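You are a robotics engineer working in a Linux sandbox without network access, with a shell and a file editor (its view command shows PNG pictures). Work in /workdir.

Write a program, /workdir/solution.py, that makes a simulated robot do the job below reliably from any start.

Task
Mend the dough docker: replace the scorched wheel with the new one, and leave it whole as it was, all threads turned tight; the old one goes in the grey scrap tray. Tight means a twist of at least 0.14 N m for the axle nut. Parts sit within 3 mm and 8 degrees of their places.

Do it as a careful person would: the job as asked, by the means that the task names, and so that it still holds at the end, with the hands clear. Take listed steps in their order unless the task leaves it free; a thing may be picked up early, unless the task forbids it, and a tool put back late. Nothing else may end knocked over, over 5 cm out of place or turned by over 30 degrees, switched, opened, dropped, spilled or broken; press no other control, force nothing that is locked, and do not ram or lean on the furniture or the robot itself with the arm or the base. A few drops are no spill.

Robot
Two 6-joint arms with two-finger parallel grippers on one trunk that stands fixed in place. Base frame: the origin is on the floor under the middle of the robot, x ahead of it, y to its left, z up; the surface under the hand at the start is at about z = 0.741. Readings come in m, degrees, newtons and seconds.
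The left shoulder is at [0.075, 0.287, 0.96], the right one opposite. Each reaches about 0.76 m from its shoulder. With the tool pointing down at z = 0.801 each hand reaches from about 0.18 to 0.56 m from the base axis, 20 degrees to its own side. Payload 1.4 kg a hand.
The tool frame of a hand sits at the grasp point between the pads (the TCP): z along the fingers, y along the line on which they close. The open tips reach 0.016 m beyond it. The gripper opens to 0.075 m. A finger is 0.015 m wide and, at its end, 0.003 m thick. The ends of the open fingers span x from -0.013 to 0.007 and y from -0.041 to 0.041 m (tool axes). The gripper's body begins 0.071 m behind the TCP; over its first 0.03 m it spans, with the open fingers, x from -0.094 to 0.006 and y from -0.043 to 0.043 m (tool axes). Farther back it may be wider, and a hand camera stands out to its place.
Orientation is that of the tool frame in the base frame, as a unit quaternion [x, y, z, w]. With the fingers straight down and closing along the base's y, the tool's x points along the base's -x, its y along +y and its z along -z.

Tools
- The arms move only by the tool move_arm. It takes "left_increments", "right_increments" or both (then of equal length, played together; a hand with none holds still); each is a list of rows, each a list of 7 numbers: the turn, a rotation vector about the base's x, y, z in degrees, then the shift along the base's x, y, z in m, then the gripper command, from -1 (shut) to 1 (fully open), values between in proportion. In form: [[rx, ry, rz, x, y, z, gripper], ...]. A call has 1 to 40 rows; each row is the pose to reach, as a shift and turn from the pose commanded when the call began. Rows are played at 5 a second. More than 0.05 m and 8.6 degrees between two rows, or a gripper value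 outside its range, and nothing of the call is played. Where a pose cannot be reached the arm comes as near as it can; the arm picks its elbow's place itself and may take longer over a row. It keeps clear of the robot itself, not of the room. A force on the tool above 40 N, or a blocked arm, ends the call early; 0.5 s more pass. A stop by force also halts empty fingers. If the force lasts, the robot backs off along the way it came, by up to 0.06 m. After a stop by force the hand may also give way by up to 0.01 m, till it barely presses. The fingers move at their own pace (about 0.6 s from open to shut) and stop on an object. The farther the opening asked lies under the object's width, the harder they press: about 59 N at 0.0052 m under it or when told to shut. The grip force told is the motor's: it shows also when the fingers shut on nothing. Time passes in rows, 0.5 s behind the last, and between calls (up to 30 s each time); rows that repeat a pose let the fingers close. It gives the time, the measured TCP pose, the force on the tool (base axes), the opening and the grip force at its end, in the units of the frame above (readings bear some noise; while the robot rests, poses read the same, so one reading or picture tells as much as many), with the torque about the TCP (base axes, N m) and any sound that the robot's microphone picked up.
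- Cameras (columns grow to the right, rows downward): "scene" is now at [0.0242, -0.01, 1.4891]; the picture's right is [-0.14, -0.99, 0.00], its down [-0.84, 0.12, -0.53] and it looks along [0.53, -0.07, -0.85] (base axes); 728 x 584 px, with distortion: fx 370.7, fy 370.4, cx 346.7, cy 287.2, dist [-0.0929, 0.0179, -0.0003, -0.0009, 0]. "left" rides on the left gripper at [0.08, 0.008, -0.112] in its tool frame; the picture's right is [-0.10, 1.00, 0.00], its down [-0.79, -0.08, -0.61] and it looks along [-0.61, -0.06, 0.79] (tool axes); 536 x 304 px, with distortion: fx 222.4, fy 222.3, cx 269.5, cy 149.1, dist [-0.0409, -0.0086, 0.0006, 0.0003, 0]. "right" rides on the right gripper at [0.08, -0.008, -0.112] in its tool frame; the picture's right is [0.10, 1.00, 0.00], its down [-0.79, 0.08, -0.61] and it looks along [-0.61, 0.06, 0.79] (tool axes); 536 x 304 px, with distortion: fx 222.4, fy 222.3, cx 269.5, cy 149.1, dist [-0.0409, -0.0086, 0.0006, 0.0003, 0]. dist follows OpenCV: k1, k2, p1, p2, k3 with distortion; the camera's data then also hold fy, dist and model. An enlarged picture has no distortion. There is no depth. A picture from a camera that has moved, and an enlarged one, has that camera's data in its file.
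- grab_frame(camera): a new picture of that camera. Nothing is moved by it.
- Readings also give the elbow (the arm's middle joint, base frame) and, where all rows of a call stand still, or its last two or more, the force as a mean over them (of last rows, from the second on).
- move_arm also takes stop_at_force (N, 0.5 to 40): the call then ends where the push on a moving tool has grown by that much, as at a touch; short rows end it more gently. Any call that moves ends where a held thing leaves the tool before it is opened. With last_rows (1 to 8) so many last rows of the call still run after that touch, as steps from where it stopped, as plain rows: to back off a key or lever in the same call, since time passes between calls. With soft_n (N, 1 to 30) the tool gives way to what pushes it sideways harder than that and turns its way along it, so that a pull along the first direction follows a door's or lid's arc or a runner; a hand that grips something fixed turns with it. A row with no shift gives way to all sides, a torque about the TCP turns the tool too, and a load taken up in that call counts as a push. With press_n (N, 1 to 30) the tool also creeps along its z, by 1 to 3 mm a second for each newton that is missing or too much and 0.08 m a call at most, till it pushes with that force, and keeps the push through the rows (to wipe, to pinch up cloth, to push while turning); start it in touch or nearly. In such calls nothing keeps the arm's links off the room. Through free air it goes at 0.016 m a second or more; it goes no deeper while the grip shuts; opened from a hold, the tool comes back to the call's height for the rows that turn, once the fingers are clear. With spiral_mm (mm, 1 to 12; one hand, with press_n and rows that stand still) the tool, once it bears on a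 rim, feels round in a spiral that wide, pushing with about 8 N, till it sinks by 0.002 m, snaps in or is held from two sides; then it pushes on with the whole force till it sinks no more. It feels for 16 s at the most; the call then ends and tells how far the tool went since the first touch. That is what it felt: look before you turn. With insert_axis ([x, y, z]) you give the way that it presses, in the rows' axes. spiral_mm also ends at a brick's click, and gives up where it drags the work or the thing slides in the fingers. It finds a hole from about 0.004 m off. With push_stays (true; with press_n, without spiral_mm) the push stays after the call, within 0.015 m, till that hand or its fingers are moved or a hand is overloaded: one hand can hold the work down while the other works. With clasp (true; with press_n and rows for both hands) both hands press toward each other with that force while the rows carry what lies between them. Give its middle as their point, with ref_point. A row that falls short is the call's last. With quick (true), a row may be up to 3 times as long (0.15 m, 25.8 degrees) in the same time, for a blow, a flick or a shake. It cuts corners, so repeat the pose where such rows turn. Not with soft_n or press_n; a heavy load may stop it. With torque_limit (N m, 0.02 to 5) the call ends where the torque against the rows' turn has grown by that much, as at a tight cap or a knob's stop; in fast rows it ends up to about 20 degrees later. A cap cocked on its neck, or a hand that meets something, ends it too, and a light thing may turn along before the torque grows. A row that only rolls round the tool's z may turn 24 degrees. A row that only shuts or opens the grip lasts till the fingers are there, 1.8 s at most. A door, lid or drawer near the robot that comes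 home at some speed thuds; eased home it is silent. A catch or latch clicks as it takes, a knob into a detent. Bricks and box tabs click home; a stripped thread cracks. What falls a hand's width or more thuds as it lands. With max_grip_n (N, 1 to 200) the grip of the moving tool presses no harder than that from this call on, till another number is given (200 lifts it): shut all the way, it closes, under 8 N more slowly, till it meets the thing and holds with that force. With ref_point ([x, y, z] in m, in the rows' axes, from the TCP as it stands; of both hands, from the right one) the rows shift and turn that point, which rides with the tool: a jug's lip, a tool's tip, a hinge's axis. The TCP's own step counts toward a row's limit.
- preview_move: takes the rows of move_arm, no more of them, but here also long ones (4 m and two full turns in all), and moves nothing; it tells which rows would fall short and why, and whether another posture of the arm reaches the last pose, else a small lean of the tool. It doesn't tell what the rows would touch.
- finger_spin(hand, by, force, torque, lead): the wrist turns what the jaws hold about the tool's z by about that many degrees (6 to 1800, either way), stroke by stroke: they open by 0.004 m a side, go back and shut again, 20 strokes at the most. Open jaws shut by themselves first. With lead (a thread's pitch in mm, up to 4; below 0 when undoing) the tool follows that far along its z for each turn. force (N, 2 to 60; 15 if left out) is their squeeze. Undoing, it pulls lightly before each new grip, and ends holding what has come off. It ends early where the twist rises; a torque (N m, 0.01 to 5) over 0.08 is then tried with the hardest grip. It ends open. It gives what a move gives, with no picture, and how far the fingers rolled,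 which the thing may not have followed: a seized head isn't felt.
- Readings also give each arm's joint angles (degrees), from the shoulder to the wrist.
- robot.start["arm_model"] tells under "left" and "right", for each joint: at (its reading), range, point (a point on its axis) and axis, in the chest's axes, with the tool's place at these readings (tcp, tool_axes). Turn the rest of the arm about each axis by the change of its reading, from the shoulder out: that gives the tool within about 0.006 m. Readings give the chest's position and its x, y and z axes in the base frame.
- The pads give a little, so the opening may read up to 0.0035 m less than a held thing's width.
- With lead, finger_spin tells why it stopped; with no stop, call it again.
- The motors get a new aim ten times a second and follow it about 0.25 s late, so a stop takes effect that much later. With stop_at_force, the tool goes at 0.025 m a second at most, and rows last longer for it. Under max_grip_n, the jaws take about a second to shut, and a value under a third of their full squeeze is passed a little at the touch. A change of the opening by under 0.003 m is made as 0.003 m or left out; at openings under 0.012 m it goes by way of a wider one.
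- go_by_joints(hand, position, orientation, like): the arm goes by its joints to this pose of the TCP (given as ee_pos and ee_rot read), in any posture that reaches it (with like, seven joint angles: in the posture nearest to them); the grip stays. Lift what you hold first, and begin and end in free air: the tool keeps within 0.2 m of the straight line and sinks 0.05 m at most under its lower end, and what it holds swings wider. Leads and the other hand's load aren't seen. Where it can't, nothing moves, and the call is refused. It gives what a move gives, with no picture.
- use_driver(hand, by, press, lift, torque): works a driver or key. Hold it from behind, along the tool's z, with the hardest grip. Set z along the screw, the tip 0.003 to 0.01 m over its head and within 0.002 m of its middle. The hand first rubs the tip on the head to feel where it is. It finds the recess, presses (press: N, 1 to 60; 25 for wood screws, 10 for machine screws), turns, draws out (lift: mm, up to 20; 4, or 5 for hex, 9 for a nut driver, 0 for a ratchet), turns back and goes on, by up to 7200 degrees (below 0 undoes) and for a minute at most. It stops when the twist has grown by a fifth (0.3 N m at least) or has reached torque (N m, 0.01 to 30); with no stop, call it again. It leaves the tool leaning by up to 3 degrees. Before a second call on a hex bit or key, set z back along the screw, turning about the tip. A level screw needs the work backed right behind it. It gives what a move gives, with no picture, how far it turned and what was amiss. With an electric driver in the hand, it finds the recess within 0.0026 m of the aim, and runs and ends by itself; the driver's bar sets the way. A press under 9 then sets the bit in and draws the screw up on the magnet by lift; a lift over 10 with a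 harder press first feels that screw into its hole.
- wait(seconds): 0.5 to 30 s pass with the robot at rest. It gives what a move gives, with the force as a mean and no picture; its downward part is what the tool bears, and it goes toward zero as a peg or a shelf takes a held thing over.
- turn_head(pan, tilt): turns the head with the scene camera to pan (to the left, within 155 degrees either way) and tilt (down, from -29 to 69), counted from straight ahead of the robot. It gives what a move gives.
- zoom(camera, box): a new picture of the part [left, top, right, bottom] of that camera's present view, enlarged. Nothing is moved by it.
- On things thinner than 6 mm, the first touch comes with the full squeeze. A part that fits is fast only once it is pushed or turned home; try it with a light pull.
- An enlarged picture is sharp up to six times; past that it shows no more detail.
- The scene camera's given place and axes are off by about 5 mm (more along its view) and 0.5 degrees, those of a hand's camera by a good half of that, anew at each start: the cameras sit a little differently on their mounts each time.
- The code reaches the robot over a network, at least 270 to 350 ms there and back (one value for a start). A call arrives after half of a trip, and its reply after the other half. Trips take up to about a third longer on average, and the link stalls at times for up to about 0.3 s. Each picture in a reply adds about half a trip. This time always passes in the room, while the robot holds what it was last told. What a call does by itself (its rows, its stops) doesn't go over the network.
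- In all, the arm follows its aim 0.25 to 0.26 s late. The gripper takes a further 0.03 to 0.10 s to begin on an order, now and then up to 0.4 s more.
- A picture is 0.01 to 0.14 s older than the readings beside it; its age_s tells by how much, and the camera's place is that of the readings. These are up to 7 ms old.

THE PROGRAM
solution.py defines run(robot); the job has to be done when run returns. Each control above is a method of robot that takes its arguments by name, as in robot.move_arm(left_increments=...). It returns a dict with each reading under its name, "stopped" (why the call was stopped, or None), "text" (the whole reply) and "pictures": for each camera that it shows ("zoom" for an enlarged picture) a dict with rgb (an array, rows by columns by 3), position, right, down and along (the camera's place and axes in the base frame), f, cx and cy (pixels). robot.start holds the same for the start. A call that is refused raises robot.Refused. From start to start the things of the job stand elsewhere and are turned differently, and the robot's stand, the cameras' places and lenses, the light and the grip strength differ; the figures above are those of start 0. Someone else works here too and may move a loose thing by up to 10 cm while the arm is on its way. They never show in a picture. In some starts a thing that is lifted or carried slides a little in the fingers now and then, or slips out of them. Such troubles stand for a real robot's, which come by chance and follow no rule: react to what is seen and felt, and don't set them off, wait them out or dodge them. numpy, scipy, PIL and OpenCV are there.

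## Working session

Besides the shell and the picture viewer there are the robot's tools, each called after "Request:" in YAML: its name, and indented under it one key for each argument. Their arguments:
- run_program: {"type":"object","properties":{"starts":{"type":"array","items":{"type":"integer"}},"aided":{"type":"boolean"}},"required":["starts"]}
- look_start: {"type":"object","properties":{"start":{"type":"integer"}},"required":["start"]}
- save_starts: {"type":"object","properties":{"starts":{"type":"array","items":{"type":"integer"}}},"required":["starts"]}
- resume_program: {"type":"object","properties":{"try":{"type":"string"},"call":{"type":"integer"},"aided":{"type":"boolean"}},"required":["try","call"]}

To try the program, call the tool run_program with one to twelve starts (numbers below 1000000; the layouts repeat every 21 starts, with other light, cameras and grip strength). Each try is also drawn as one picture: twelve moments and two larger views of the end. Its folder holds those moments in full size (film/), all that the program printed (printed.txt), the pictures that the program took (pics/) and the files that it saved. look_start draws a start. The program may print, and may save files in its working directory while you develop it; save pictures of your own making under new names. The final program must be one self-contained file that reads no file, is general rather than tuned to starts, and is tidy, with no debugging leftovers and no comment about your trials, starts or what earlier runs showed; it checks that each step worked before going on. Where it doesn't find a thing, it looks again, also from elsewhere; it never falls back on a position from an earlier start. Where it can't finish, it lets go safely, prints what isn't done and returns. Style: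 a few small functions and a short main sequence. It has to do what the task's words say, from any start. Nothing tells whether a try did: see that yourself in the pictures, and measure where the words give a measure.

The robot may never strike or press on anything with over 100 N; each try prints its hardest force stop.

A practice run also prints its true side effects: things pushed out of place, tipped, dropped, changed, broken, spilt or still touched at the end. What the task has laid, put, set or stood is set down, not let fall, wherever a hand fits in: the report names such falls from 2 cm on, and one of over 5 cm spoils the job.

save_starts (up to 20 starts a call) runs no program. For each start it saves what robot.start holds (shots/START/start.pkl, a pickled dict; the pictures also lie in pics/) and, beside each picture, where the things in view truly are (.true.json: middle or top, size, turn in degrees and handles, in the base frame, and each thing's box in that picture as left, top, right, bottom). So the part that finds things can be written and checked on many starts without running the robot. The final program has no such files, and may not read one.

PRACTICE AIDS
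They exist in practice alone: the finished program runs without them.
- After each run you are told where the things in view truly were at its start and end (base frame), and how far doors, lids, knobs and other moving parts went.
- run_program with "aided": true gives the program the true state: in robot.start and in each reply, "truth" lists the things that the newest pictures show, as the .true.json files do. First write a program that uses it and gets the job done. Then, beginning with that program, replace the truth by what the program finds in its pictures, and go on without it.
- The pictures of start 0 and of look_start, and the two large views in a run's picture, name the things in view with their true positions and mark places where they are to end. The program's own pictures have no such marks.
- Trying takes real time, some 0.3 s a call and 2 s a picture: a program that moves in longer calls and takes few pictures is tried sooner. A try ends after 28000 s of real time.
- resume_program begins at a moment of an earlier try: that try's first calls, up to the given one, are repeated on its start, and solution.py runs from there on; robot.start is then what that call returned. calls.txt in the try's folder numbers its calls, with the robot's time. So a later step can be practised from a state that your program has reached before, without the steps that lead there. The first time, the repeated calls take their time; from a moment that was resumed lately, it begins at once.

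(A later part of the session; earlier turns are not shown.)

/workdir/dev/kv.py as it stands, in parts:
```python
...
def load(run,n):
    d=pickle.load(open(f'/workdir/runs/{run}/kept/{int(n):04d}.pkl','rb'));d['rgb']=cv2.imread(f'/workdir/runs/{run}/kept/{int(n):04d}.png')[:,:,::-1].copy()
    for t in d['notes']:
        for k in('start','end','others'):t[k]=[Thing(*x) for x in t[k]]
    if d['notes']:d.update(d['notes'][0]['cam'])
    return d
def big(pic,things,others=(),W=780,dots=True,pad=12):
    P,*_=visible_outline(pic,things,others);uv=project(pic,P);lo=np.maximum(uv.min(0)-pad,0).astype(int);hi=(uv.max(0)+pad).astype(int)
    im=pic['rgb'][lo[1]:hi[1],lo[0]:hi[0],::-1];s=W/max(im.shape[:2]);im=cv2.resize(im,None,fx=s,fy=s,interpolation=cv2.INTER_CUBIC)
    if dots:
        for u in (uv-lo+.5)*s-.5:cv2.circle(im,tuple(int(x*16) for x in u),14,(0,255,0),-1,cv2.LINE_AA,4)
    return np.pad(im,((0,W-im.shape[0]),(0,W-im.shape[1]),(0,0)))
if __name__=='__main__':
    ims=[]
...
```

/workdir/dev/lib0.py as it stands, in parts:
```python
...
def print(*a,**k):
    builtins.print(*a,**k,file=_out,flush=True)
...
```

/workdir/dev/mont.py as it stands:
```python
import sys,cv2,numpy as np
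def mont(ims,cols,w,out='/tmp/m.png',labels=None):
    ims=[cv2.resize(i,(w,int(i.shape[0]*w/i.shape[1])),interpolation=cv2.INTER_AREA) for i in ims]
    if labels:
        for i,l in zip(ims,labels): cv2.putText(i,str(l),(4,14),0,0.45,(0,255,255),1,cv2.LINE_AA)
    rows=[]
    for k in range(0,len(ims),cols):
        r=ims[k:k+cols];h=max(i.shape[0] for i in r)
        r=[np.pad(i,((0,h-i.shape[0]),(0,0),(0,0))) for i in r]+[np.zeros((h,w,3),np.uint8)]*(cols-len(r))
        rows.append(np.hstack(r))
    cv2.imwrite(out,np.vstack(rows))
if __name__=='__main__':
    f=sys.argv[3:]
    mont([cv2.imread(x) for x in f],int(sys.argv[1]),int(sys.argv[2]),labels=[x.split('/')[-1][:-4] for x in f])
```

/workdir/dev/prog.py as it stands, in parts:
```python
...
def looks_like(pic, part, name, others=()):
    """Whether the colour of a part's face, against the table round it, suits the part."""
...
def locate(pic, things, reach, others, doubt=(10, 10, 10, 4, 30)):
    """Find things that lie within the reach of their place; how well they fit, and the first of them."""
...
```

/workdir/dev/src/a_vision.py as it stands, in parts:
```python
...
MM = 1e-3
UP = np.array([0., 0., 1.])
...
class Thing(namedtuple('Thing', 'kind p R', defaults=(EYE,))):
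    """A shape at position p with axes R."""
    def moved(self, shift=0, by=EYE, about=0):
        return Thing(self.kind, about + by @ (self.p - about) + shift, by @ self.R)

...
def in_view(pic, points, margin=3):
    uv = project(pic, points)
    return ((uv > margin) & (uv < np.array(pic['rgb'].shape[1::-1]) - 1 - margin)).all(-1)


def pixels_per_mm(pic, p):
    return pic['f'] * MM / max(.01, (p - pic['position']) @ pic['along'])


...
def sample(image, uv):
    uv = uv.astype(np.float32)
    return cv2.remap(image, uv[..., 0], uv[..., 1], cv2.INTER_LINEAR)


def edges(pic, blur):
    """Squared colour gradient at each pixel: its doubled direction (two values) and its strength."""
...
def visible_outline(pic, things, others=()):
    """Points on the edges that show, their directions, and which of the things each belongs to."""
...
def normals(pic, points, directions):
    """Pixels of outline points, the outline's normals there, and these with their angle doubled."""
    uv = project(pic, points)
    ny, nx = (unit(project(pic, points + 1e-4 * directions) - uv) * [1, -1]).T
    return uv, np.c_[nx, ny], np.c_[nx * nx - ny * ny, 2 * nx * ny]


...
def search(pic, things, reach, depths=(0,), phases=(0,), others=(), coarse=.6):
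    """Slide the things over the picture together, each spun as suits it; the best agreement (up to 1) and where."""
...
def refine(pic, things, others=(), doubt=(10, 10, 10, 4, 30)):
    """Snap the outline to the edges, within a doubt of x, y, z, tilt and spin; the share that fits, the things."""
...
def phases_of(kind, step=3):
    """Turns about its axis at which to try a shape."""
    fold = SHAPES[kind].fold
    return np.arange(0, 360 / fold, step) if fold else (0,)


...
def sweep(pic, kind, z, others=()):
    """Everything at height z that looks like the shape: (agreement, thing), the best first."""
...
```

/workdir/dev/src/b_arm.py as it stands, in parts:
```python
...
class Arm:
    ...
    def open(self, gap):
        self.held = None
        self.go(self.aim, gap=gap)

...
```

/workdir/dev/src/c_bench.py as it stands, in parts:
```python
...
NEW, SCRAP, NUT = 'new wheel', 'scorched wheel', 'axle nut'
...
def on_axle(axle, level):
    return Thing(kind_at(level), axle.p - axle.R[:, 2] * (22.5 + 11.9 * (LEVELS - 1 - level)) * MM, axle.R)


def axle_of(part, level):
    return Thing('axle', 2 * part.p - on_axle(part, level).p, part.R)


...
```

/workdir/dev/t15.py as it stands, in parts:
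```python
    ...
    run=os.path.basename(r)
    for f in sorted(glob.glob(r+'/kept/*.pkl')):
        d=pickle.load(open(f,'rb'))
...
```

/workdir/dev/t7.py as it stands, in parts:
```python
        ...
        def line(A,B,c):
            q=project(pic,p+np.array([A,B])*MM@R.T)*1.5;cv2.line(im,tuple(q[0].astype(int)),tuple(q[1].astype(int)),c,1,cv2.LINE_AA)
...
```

View /tmp/m.png

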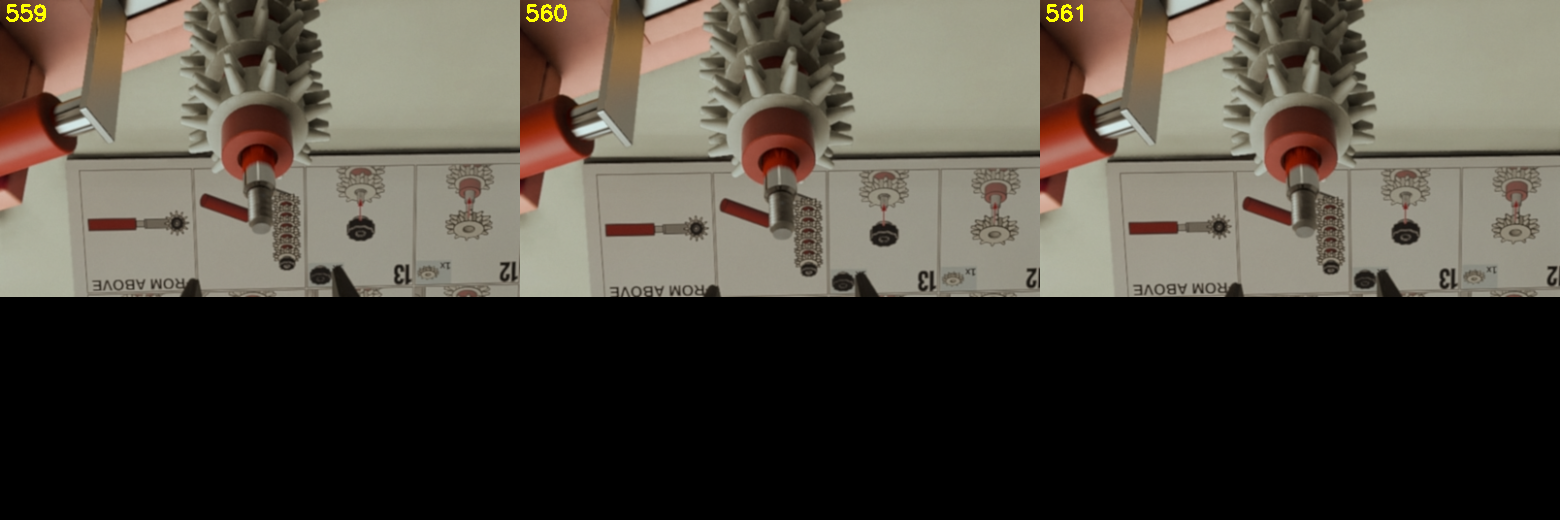

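```bash
cd /workdir/dev; cat >> kv.py <<'E'
def raw(run,n):
    import glob,json
    f=glob.glob(f'/workdir/runs/{run}/pics/{int(n):03d}_*.png')[0];d=json.load(open(f[:-4]+'.json'))
    d={k:np.array(v) if isinstance(v,list) else v for k,v in d.items()};d['rgb']=cv2.imread(f)[:,:,::-1].copy();return d
E
cat > t18.py <<'E'
from kv import *
ims=[]
for n in (538,540,561):
    p=raw('027_start61',n);axle=Thing('axle',np.array([.442,.251,.9095]))
    st=[on_axle(axle,l) for l in range(9,3,-1)]+[axle]
    fit,f=locate(p,st,.04,[]);print(n,fit,f.p*1e3,np.degrees(f.R[:2,2]))
    axle=axle_of(f,9);parts=[on_axle(axle,l) for l in range(8,4,-1)]+[axle,on_axle(axle,9)]
    for k in range(2):
        s,parts=search(p,parts,.007,np.linspace(-.007,.007,5),phases_of('wheel'));fit,parts=refine(p,parts);print('  ',s,fit,parts[0].p*1e3,np.degrees(parts[0].R[:2,2]),pixels_per_mm(p,parts[0].p),p['rgb'].shape)
    ims.append(big(p,parts))
mont(ims,3,520)
E
python3 t18.py
```

```text
538 0.4855263157894737 [448.0 249.8 885.8] [-4.6 -2.3]
   0.512419 0.42 [447.4 250.6 876.2] [-5.7 -2.1] 2.9039354119467 (306, 536, 3)
   0.5115035 0.4303977272727273 [448.0 250.4 875.9] [-5.7 -1.9] 2.893093019136042 (306, 536, 3)
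540 0.4888010540184453 [447.8 249.8 885.9] [-4.6 -2.2]
   0.52098614 0.41797432239657634 [447.4 250.5 876.2] [-5.5 -2.1] 2.9262380572963247 (306, 536, 3)
   0.50727534 0.4057142857142857 [447.4 250.5 876.2] [-5.5 -2.1] 2.9257732030523935 (306, 536, 3)
561 0.47299077733860345 [448.3 249.7 885.5] [-4.5 -1.6]
   0.50257766 0.40714285714285714 [447.5 250.6 876.2] [-5.6 -2.2] 2.9483983044085353 (306, 536, 3)
   0.51268893 0.41487839771101576 [447.5 250.6 876.2] [-5.7 -2.1] 2.9477107442486856 (306, 536, 3)
```

View /tmp/m.png

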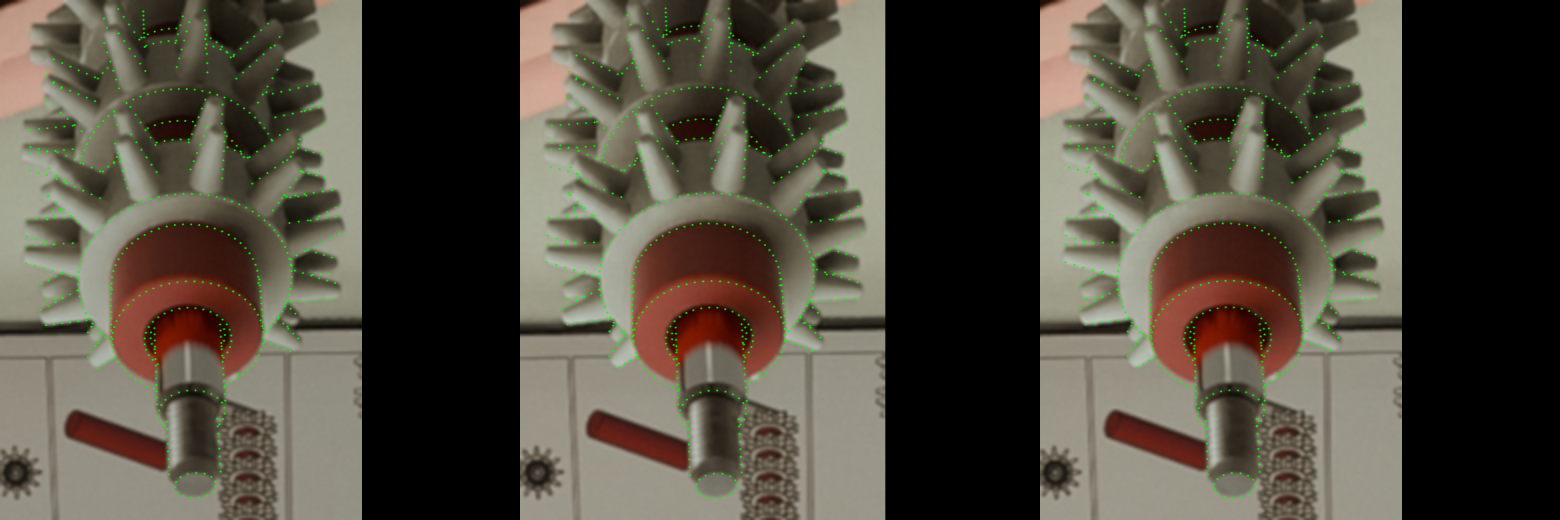

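```bash
cd /workdir/dev; cat > t19.py <<'E'
from kv import *
import glob,json,os
def scan(run,kind,p0,name,first=0):
    out=[];ims=[]
    for f in sorted(glob.glob(f'/workdir/runs/{run}/pics/*_zoom.json')):
        n=int(os.path.basename(f)[:-10])
        if n<first:continue
        p=raw(run,n)
        if not in_view(p,np.array(p0),15):continue
        ppm=pixels_per_mm(p,np.array(p0))
        if p['position'][2]<1.3:continue
        s,t=search(p,[Thing(kind,np.array(p0))],.025,phases=phases_of(kind));fit,t=refine(p,t,doubt=(10,10,.3,.5,30))
        out.append('%d ppm%.1f %.2f/%.2f %s'%(n,ppm,s,fit,looks_like(p,t[0],name)))
        if len(out)<4:ims.append(big(p,t,pad=30))
        if len(out)>7:break
    print(run,' | '.join(out));return ims[:3]
ims=scan('027_start46','spacer',[.24,-.071,.742],'spacer',380)+scan('027_start50','wheel',[.566,-.051,.757],SCRAP,300)+scan('027_start20','wheel',[.669,-.127,.749],SCRAP,300)
mont(ims,3,400)
E
python3 t19.py
```

```text
027_start46 392 ppm1.2 0.90/0.75 False | 407 ppm1.2 0.90/0.76 False | 423 ppm1.2 0.90/0.75 False | 441 ppm1.2 0.90/0.77 False | 458 ppm1.2 0.90/0.76 False | 473 ppm1.2 0.90/0.75 False
027_start50 380 ppm0.9 0.45/0.59 True | 381 ppm0.8 0.41/0.62 True | 382 ppm2.9 0.60/0.66 True | 384 ppm4.2 0.59/0.61 True | 393 ppm0.9 0.44/0.58 True | 394 ppm0.8 0.41/0.62 True | 395 ppm2.9 0.60/0.66 True | 397 ppm4.2 0.59/0.61 True
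027_start20 370 ppm0.9 0.42/0.61 True | 371 ppm2.9 0.58/0.64 True | 373 ppm4.1 0.61/0.56 True | 472 ppm0.9 0.42/0.62 True | 765 ppm0.9 0.43/0.63 True | 766 ppm2.9 0.57/0.61 True | 767 ppm4.1 0.61/0.55 True | 776 ppm0.9 0.42/0.62 True
```

View /tmp/m.png

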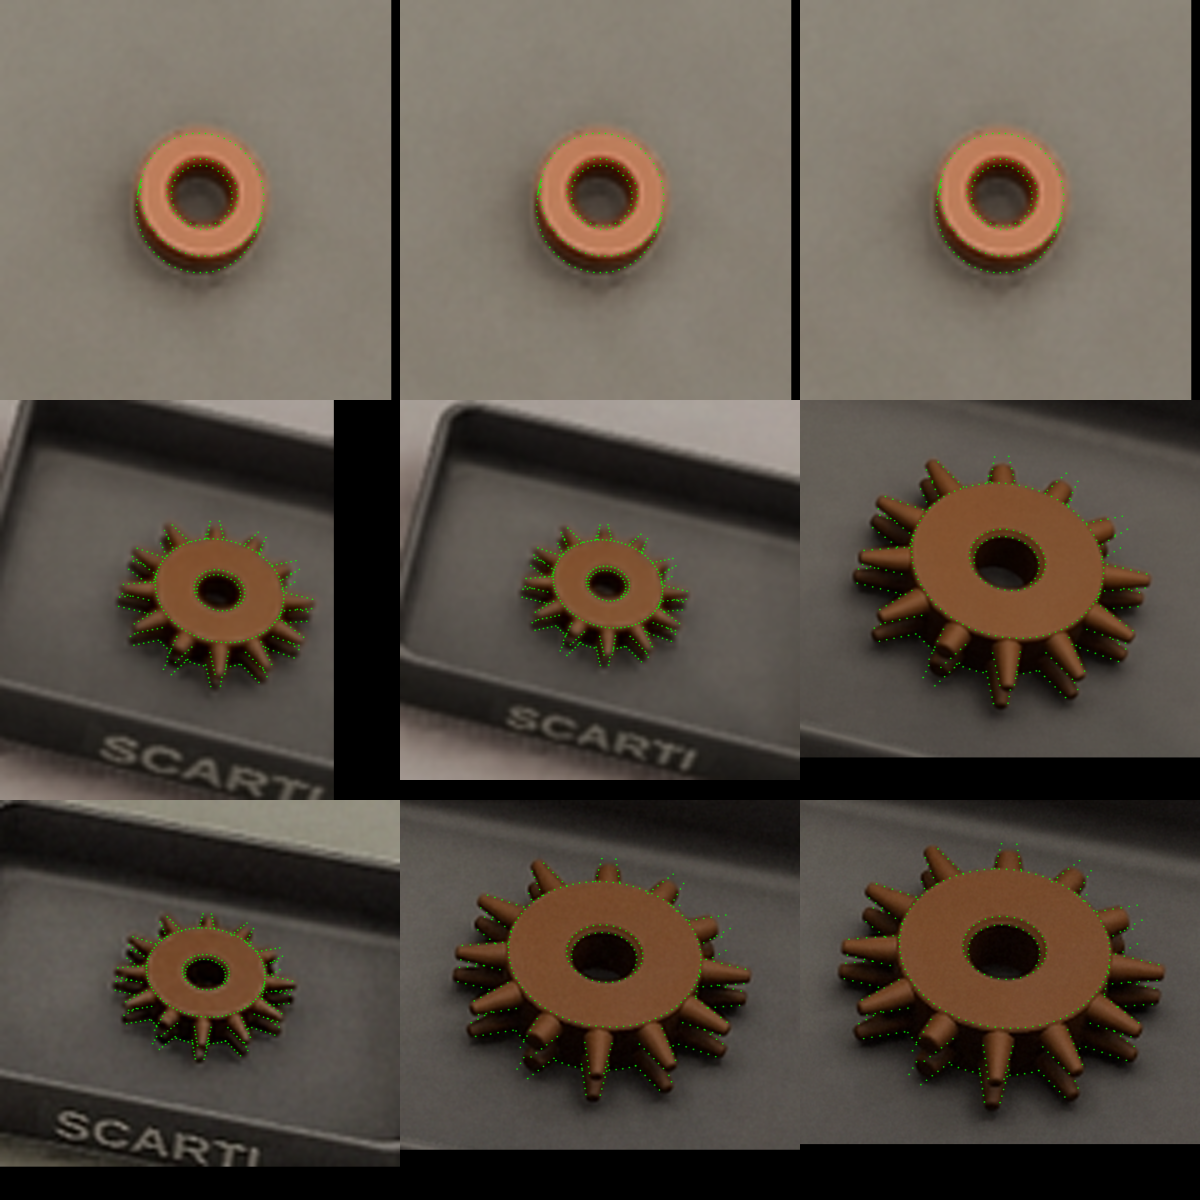

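```bash
cd /workdir/dev; cat > t20.py <<'E'
from kv import *
import glob,os
def measures(pic,things,others):
    P,D,_=visible_outline(pic,things,others)
    if len(P)<20:return None
    uv,nm,db=normals(pic,P,D);s=pixels_per_mm(pic,things[0].p);out=[]
    for blur in (.25,.45):
        f=sample(edges(pic,s*blur),uv[None])[0]
        for eps in(.03,.12):out.append(np.mean((f[:,:2]*db).sum(1)/(f[:,2]+eps**2)))
    return out
if __name__=='__main__':
    rows=[]
    for r in sorted(glob.glob('/workdir/runs/02[156]_*')):
        run=os.path.basename(r)
        for f in sorted(glob.glob(r+'/kept/*.pkl')):
            d=pickle.load(open(f,'rb'))
            if not d['notes']:continue
            p=load(run,d['n'])
            for i,t in enumerate(p['notes']):
                p.update(t['cam']);m=measures(p,t['end'],t['others'])
                if m:rows.append((run,d['n'],i,t['who'],t['end'][0].kind,t['fit'],t['score'],*m))
    pickle.dump(rows,open('/tmp/rows.pkl','wb'))
E
time python3 t20.py; cat > t21.py <<'E'
import pickle,numpy as np,cv2
rows=pickle.load(open('/tmp/rows.pkl','rb'))
groups=[('see_axle',None),('lift_over',None),('loose','wheel'),('loose','nut'),('loose','spacer')]
S=300;im=np.full((S*4,S*5,3),255,np.uint8)
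for c,(who,kind) in enumerate(groups):
    for k in range(4):
        o=np.array([c*S,k*S+S-1])
        for g in np.arange(0,1.01,.1):
            col=(0,0,0) if g in(0,.5) else (215,215,215)
            cv2.line(im,(o[0],int(o[1]-g*S)),(o[0]+S,int(o[1]-g*S)),col);cv2.line(im,(int(o[0]+g*S),o[1]),(int(o[0]+g*S),o[1]-S),col)
        for r in rows:
            if (r[3]==who or who=='loose' and r[3] in('see_loose','find_part','see_held')) and kind in(None,r[4]):
                col={'wheel':(255,0,0),'nut':(0,0,0),'spacer':(0,0,255)}[r[4]] if not kind else {'see_loose':(255,0,0),'find_part':(0,0,255),'see_held':(0,150,0)}[r[3]]
                cv2.circle(im,(int(o[0]+r[5]*S),int(o[1]-max(0,r[7+k])*S)),1,col,-1)
        cv2.putText(im,f'{who} {kind} m{k}',(o[0]+3,o[1]-S+15),0,.45,(0,0,0))
cv2.imwrite('/tmp/m.png',im)
E
python3 t21.py
```

```text
real	1m14.755s
user	1m4.633s
sys	0m6.976s
```

View /tmp/m.png

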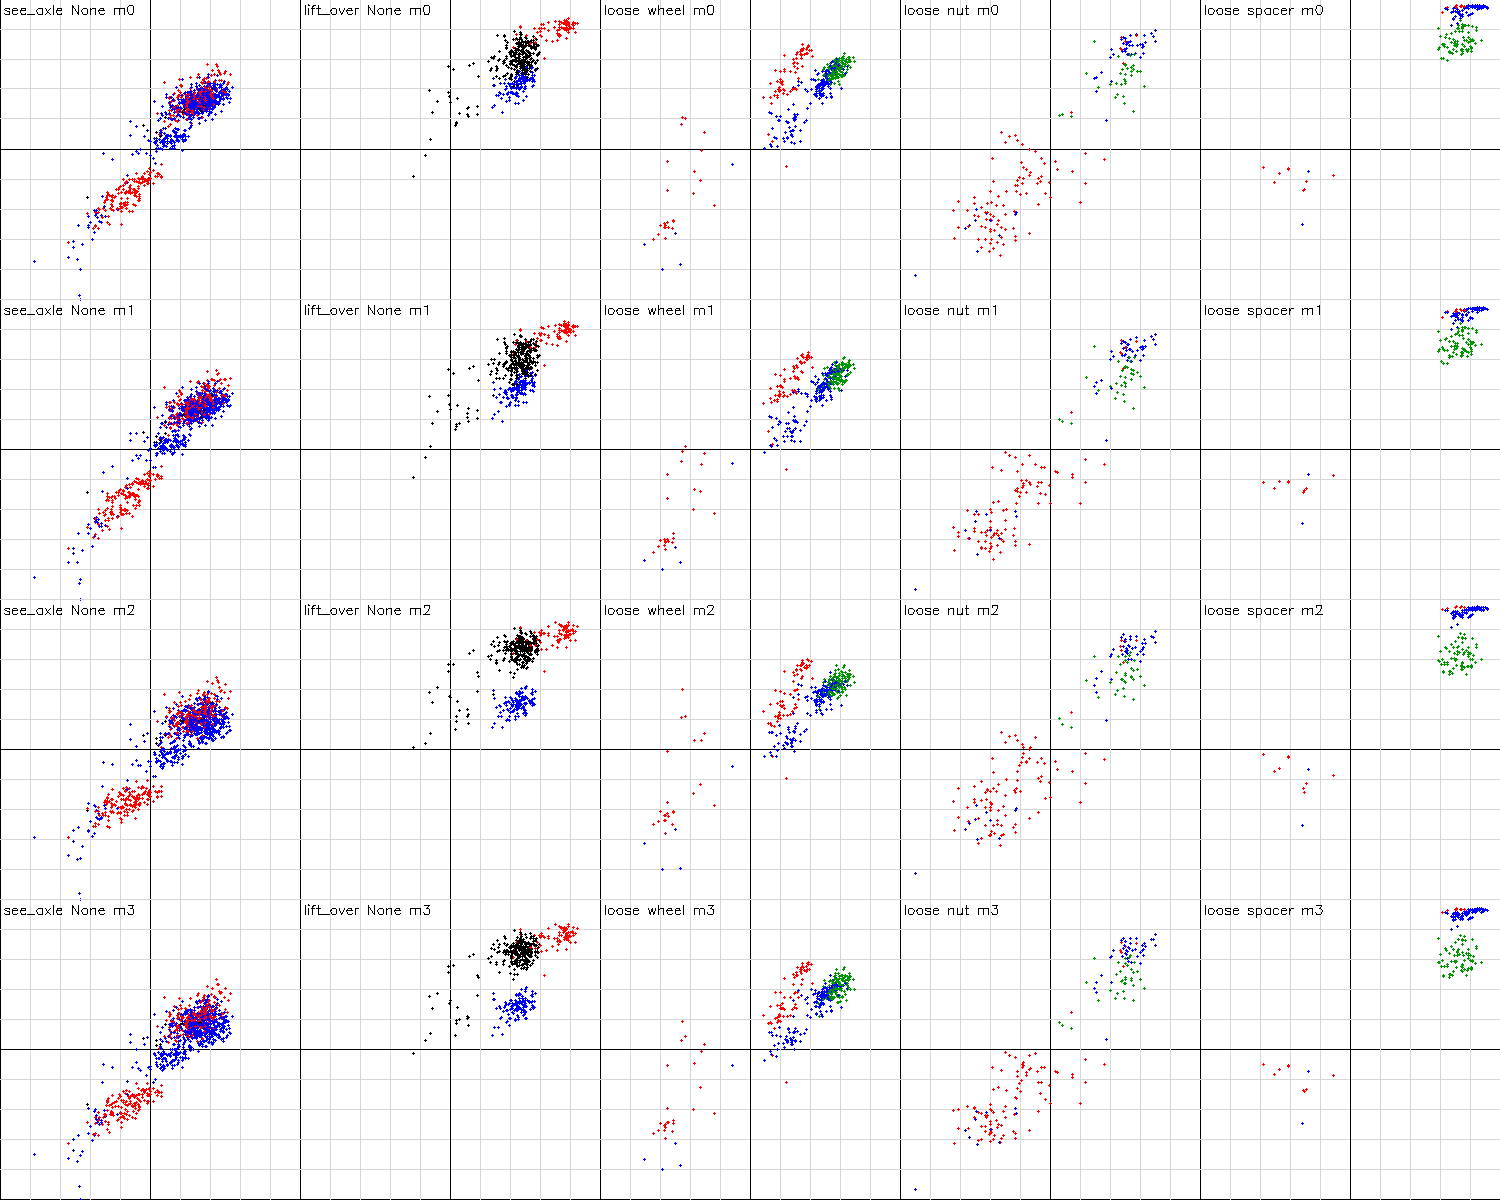

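```bash
cd /workdir/dev; cat > t18.py <<'E'
from kv import *
from t20 import measures
np.set_printoptions(precision=2)
for n in (538,540,561):
    p=raw('027_start61',n);axle=Thing('axle',np.array([.442,.251,.9095]))
    st=[on_axle(axle,l) for l in range(9,3,-1)]+[axle]
    fit,f=locate(p,st,.04,[])
    axle=axle_of(f,9);parts=[on_axle(axle,l) for l in range(8,4,-1)]+[axle,on_axle(axle,9)]
    s,parts=search(p,parts,.007,np.linspace(-.007,.007,5),phases_of('wheel'));fit,parts=refine(p,parts);print(n,'%.2f %.2f'%(s,fit),np.array(measures(p,parts,[])))
for run,n,p0 in(('027_start50',384,[.566,-.051,.757]),('027_start20',373,[.669,-.127,.749]),('027_start20',767,[.669,-.127,.749])):
    p=raw(run,n);o=[]
    for dz in(-30,-20,-10,0,10,20):
        s,t=search(p,[Thing('wheel',np.array(p0)+UP*dz*MM)],.04,phases=phases_of('wheel'));ray=t[0].p-p['position'];t=[t[0].moved(ray*(p0[2]+dz*MM-t[0].p[2])/ray[2])]
        s,t=search(p,t,.008,phases=phases_of('wheel'))
        fit,t=refine(p,t,doubt=(10,10,.3,.5,30));o.append('%d: %.2f %.2f m%.2f'%(dz,s,fit,measures(p,t,[])[1]))
    print(run,n,' | '.join(o))
for run,ns in(('027_start50',(380,381)),('027_start20',(369,370))):
  for n in ns:
    p=raw(run,n)
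    for z in(.735,.75,.765):print(run,n,z,[('%.2f'%s,(t.p[:2]*1e3).astype(int).tolist(),looks_like(p,t,SCRAP)) for s,t in sweep(p,'wheel',z)[:9] if looks_like(p,t,SCRAP)])
E
python3 t18.py; cat ../runs/02[156]*/out.txt | grep "looks" | awk '{k=$2; if($2=="scorched")k="scorched"; r=$(NF-2);g=$(NF-1);b=$NF; if(k=="new"||k=="wheel"||k=="scorched")print (k=="scorched"?"S":"W"), r-b}' | sort -k1,1 -k2,2g | awk '{a[$1]=a[$1]" "$2} END{for(k in a){n=split(a[k],v," ");print k,n,v[1],v[2],v[3],v[int(n/2)],v[n-2],v[n-1],v[n]}}'
```

```text
538 0.51 0.42 [0.57 0.55 0.54 0.52]
540 0.52 0.42 [0.58 0.56 0.55 0.54]
561 0.50 0.41 [0.58 0.56 0.55 0.54]
027_start50 384 -30: 0.61 0.36 m0.57 | -20: 0.64 0.39 m0.63 | -10: 0.63 0.39 m0.72 | 0: 0.62 0.56 m0.73 | 10: 0.61 0.61 m0.68 | 20: 0.52 0.46 m0.58
027_start20 373 -30: 0.56 0.35 m0.52 | -20: 0.62 0.40 m0.59 | -10: 0.62 0.42 m0.64 | 0: 0.62 0.49 m0.71 | 10: 0.60 0.59 m0.70 | 20: 0.55 0.57 m0.64
027_start20 767 -30: 0.55 0.36 m0.52 | -20: 0.60 0.40 m0.58 | -10: 0.63 0.44 m0.67 | 0: 0.64 0.48 m0.69 | 10: 0.58 0.59 m0.69 | 20: 0.52 0.59 m0.64
027_start50 380 0.735 [('0.47', [597, -50], np.True_), ('0.47', [597, -50], np.True_), ('0.36', [516, 313], np.True_)]
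027_start50 380 0.75 [('0.44', [585, -48], np.True_), ('0.44', [585, -49], np.True_), ('0.36', [506, 307], np.True_)]
027_start50 380 0.765 [('0.39', [575, -47], np.True_), ('0.39', [574, -47], np.True_), ('0.36', [496, 301], np.True_)]
027_start50 381 0.735 [('0.46', [598, -49], np.True_), ('0.43', [597, -49], np.True_)]
027_start50 381 0.75 [('0.44', [586, -48], np.True_), ('0.43', [586, -48], np.True_)]
027_start50 381 0.765 [('0.37', [574, -47], np.True_), ('0.36', [574, -47], np.True_)]
027_start20 369 0.735 [('0.37', [572, 138], np.True_), ('0.36', [572, 139], np.True_)]
027_start20 369 0.75 [('0.38', [562, 138], np.True_)]
027_start20 369 0.765 [('0.36', [550, 135], np.True_)]
027_start20 370 0.735 [('0.47', [697, -131], np.True_), ('0.45', [698, -131], np.True_), ('0.36', [573, 141], np.True_), ('0.36', [573, 141], np.True_)]
027_start20 370 0.75 [('0.43', [684, -129], np.True_), ('0.36', [562, 137], np.True_)]
027_start20 370 0.765 [('0.40', [671, -126], np.True_), ('0.37', [552, 135], np.True_)]
S 85 0.31 0.33 0.37 0.76 1.57 1.62 1.63
W 146 -0.23 -0.15 -0.15 -0.04 0.08 0.08 1.73
```

```bash
cd /workdir/dev; python3 - <<'E'
import glob,re
for f in sorted(glob.glob('../runs/02[156]*/out.txt')):
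    S=[];W=[];fit=0
    for l in open(f):
        m=re.match(r'\s+\*(\d+) (\w+) (\w+) score (\S+) fit (\S+)',l)
        if m:fit=float(m[5]);who=m[2]
        if 'looks' in l and 'wheel' in l and fit>.5:
            r,g,b=map(float,l.split()[-3:]);(S if 'scorched' in l else W).append(round(r-b,2))
    print(f.split('/')[2],S,(min(W),max(W)) if W else '')
E
```

```text
021_start10 [0.6, 0.88, 0.93, 0.74] (-0.05, 0.06)
021_start14 [0.53] (-0.05, 0.0)
021_start17 [0.31] (-0.07, -0.03)
021_start19 [0.55] (-0.06, -0.01)
021_start5 [0.56] (-0.04, 0.01)
021_start6 [] (-0.06, -0.02)
021_start7 [0.57, 0.83, 0.82] (-0.15, -0.04)
021_start8 [0.62] (-0.01, 0.08)
025_start21 [0.83, 0.81, 1.09, 1.04, 0.86, 0.76, 0.76] (0.01, 0.08)
025_start22 [0.47, 0.68, 0.81, 0.75, 0.52] (-0.15, 1.73)
025_start24 [0.86, 1.57, 1.63, 1.37, 0.83, 0.83] (-0.09, -0.05)
025_start28 [0.33, 1.16] (-0.11, -0.09)
025_start29 [0.54, 0.46] (-0.05, 0.01)
025_start30 [0.37, 0.56, 0.56] (-0.06, -0.03)
025_start32 [0.9, 1.12, 1.62, 1.43, 1.01, 0.8] (0.01, 0.08)
025_start33 [0.58, 0.92, 0.93, 0.82, 0.6, 0.59] (-0.06, 0.0)
025_start34 [0.65, 0.89, 0.9, 0.99, 0.69, 0.66] (-0.08, -0.05)
025_start36 [0.56, 0.54] (-0.23, -0.03)
025_start37 [0.86, 0.84, 0.81] (-0.03, 0.05)
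025_start39 [0.5, 0.72, 0.76, 0.52, 0.7, 0.75, 0.51, 0.52, 0.89, 0.89, 0.76, 0.51, 0.5] (-0.1, -0.08)
026_start19 [0.67, 0.91, 1.03, 0.85, 0.59, 0.59] (-0.06, -0.01)
026_start21 [0.82, 1.06, 1.12, 0.86, 0.77, 0.75] (0.0, 0.08)
```

```bash
cd /workdir/dev; python3 - <<'E'
import glob,re,numpy as np
S=[];W=[]
for f in sorted(glob.glob('../runs/02[156]*/out.txt')):
    fit=0
    for l in open(f):
        m=re.match(r'\s+\*(\d+) (\w+) (\w+) score (\S+) fit (\S+)',l)
        if m:fit=float(m[5]);who=m[2]
        if 'looks' in l and 'wheel' in l and fit>.5:
            r,g,b=map(float,l.split()[-3:])
            if r-b<1.7:(S if 'scorched' in l else W).append((r,g,b))
for k in(1,1.25,1.5,2):
    print(k,np.sort(np.dot(S,[1,0,-k]))[:5].round(2),np.sort(np.dot(W,[1,0,-k]))[-5:].round(2))
E
cd ../runs/027_start50; ls pics | grep png | sed 's/_zoom.png//' | tr '\n' ' ' | cut -c1-900
```

```text
1 [0.31 0.33 0.37 0.46 0.47] [0.07 0.08 0.08 0.08 0.08]
1.25 [0.34 0.34 0.45 0.51 0.56] [0.05 0.06 0.07 0.08 0.27]
1.5 [0.35 0.36 0.54 0.56 0.62] [0.04 0.05 0.06 0.08 0.48]
2 [0.37 0.41 0.66 0.7  0.73] [0.02 0.03 0.03 0.07 0.91]
000_left.png 000_right.png 000_scene.png 002 004 006_scene.png 012 013 014 016 018 022 023 026 028 031_scene.png 033 034 035 037 039 043 044 047 075 097 118 139 159 179 190 201 208 220 224 234 247 251 265 277 282 291 304 308 321 333 337 347 350 356 364 377 380 381 382 384 385 387 389 391 393 394 395 397 398 400 402 404 406 407 408 410 411 413 415 417 419 420 421 423 424 426 428 430 
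```

```bash
cd /workdir/dev; python3 - <<'E'
from kv import *
ns=(22,23,43,44,350,364);mont([raw('027_start50',n)['rgb'][:,:,::-1].copy() for n in ns],3,520,labels=ns)
E
sed -n '305,345p' ../runs/027_start50/calls.txt | awk '{printf "%s:%s ", $1, substr($4,1,4)}'
```

```text
305:prev 306:move 307:move 308:zoom 309:prev 310:move 311:zoom 312:move 313:move 314:move 315:prev 316:move 317:zoom 318:move 319:move 320:move 321:move 322:prev 323:move 324:zoom 325:move 326:move 327:move 328:move 329:move 330:move 331:move 332:move 333:move 334:move 335:move 336:move 337:zoom 338:move 339:move 340:zoom 341:zoom 342:zoom 343:zoom 344:zoom 345:move 
```

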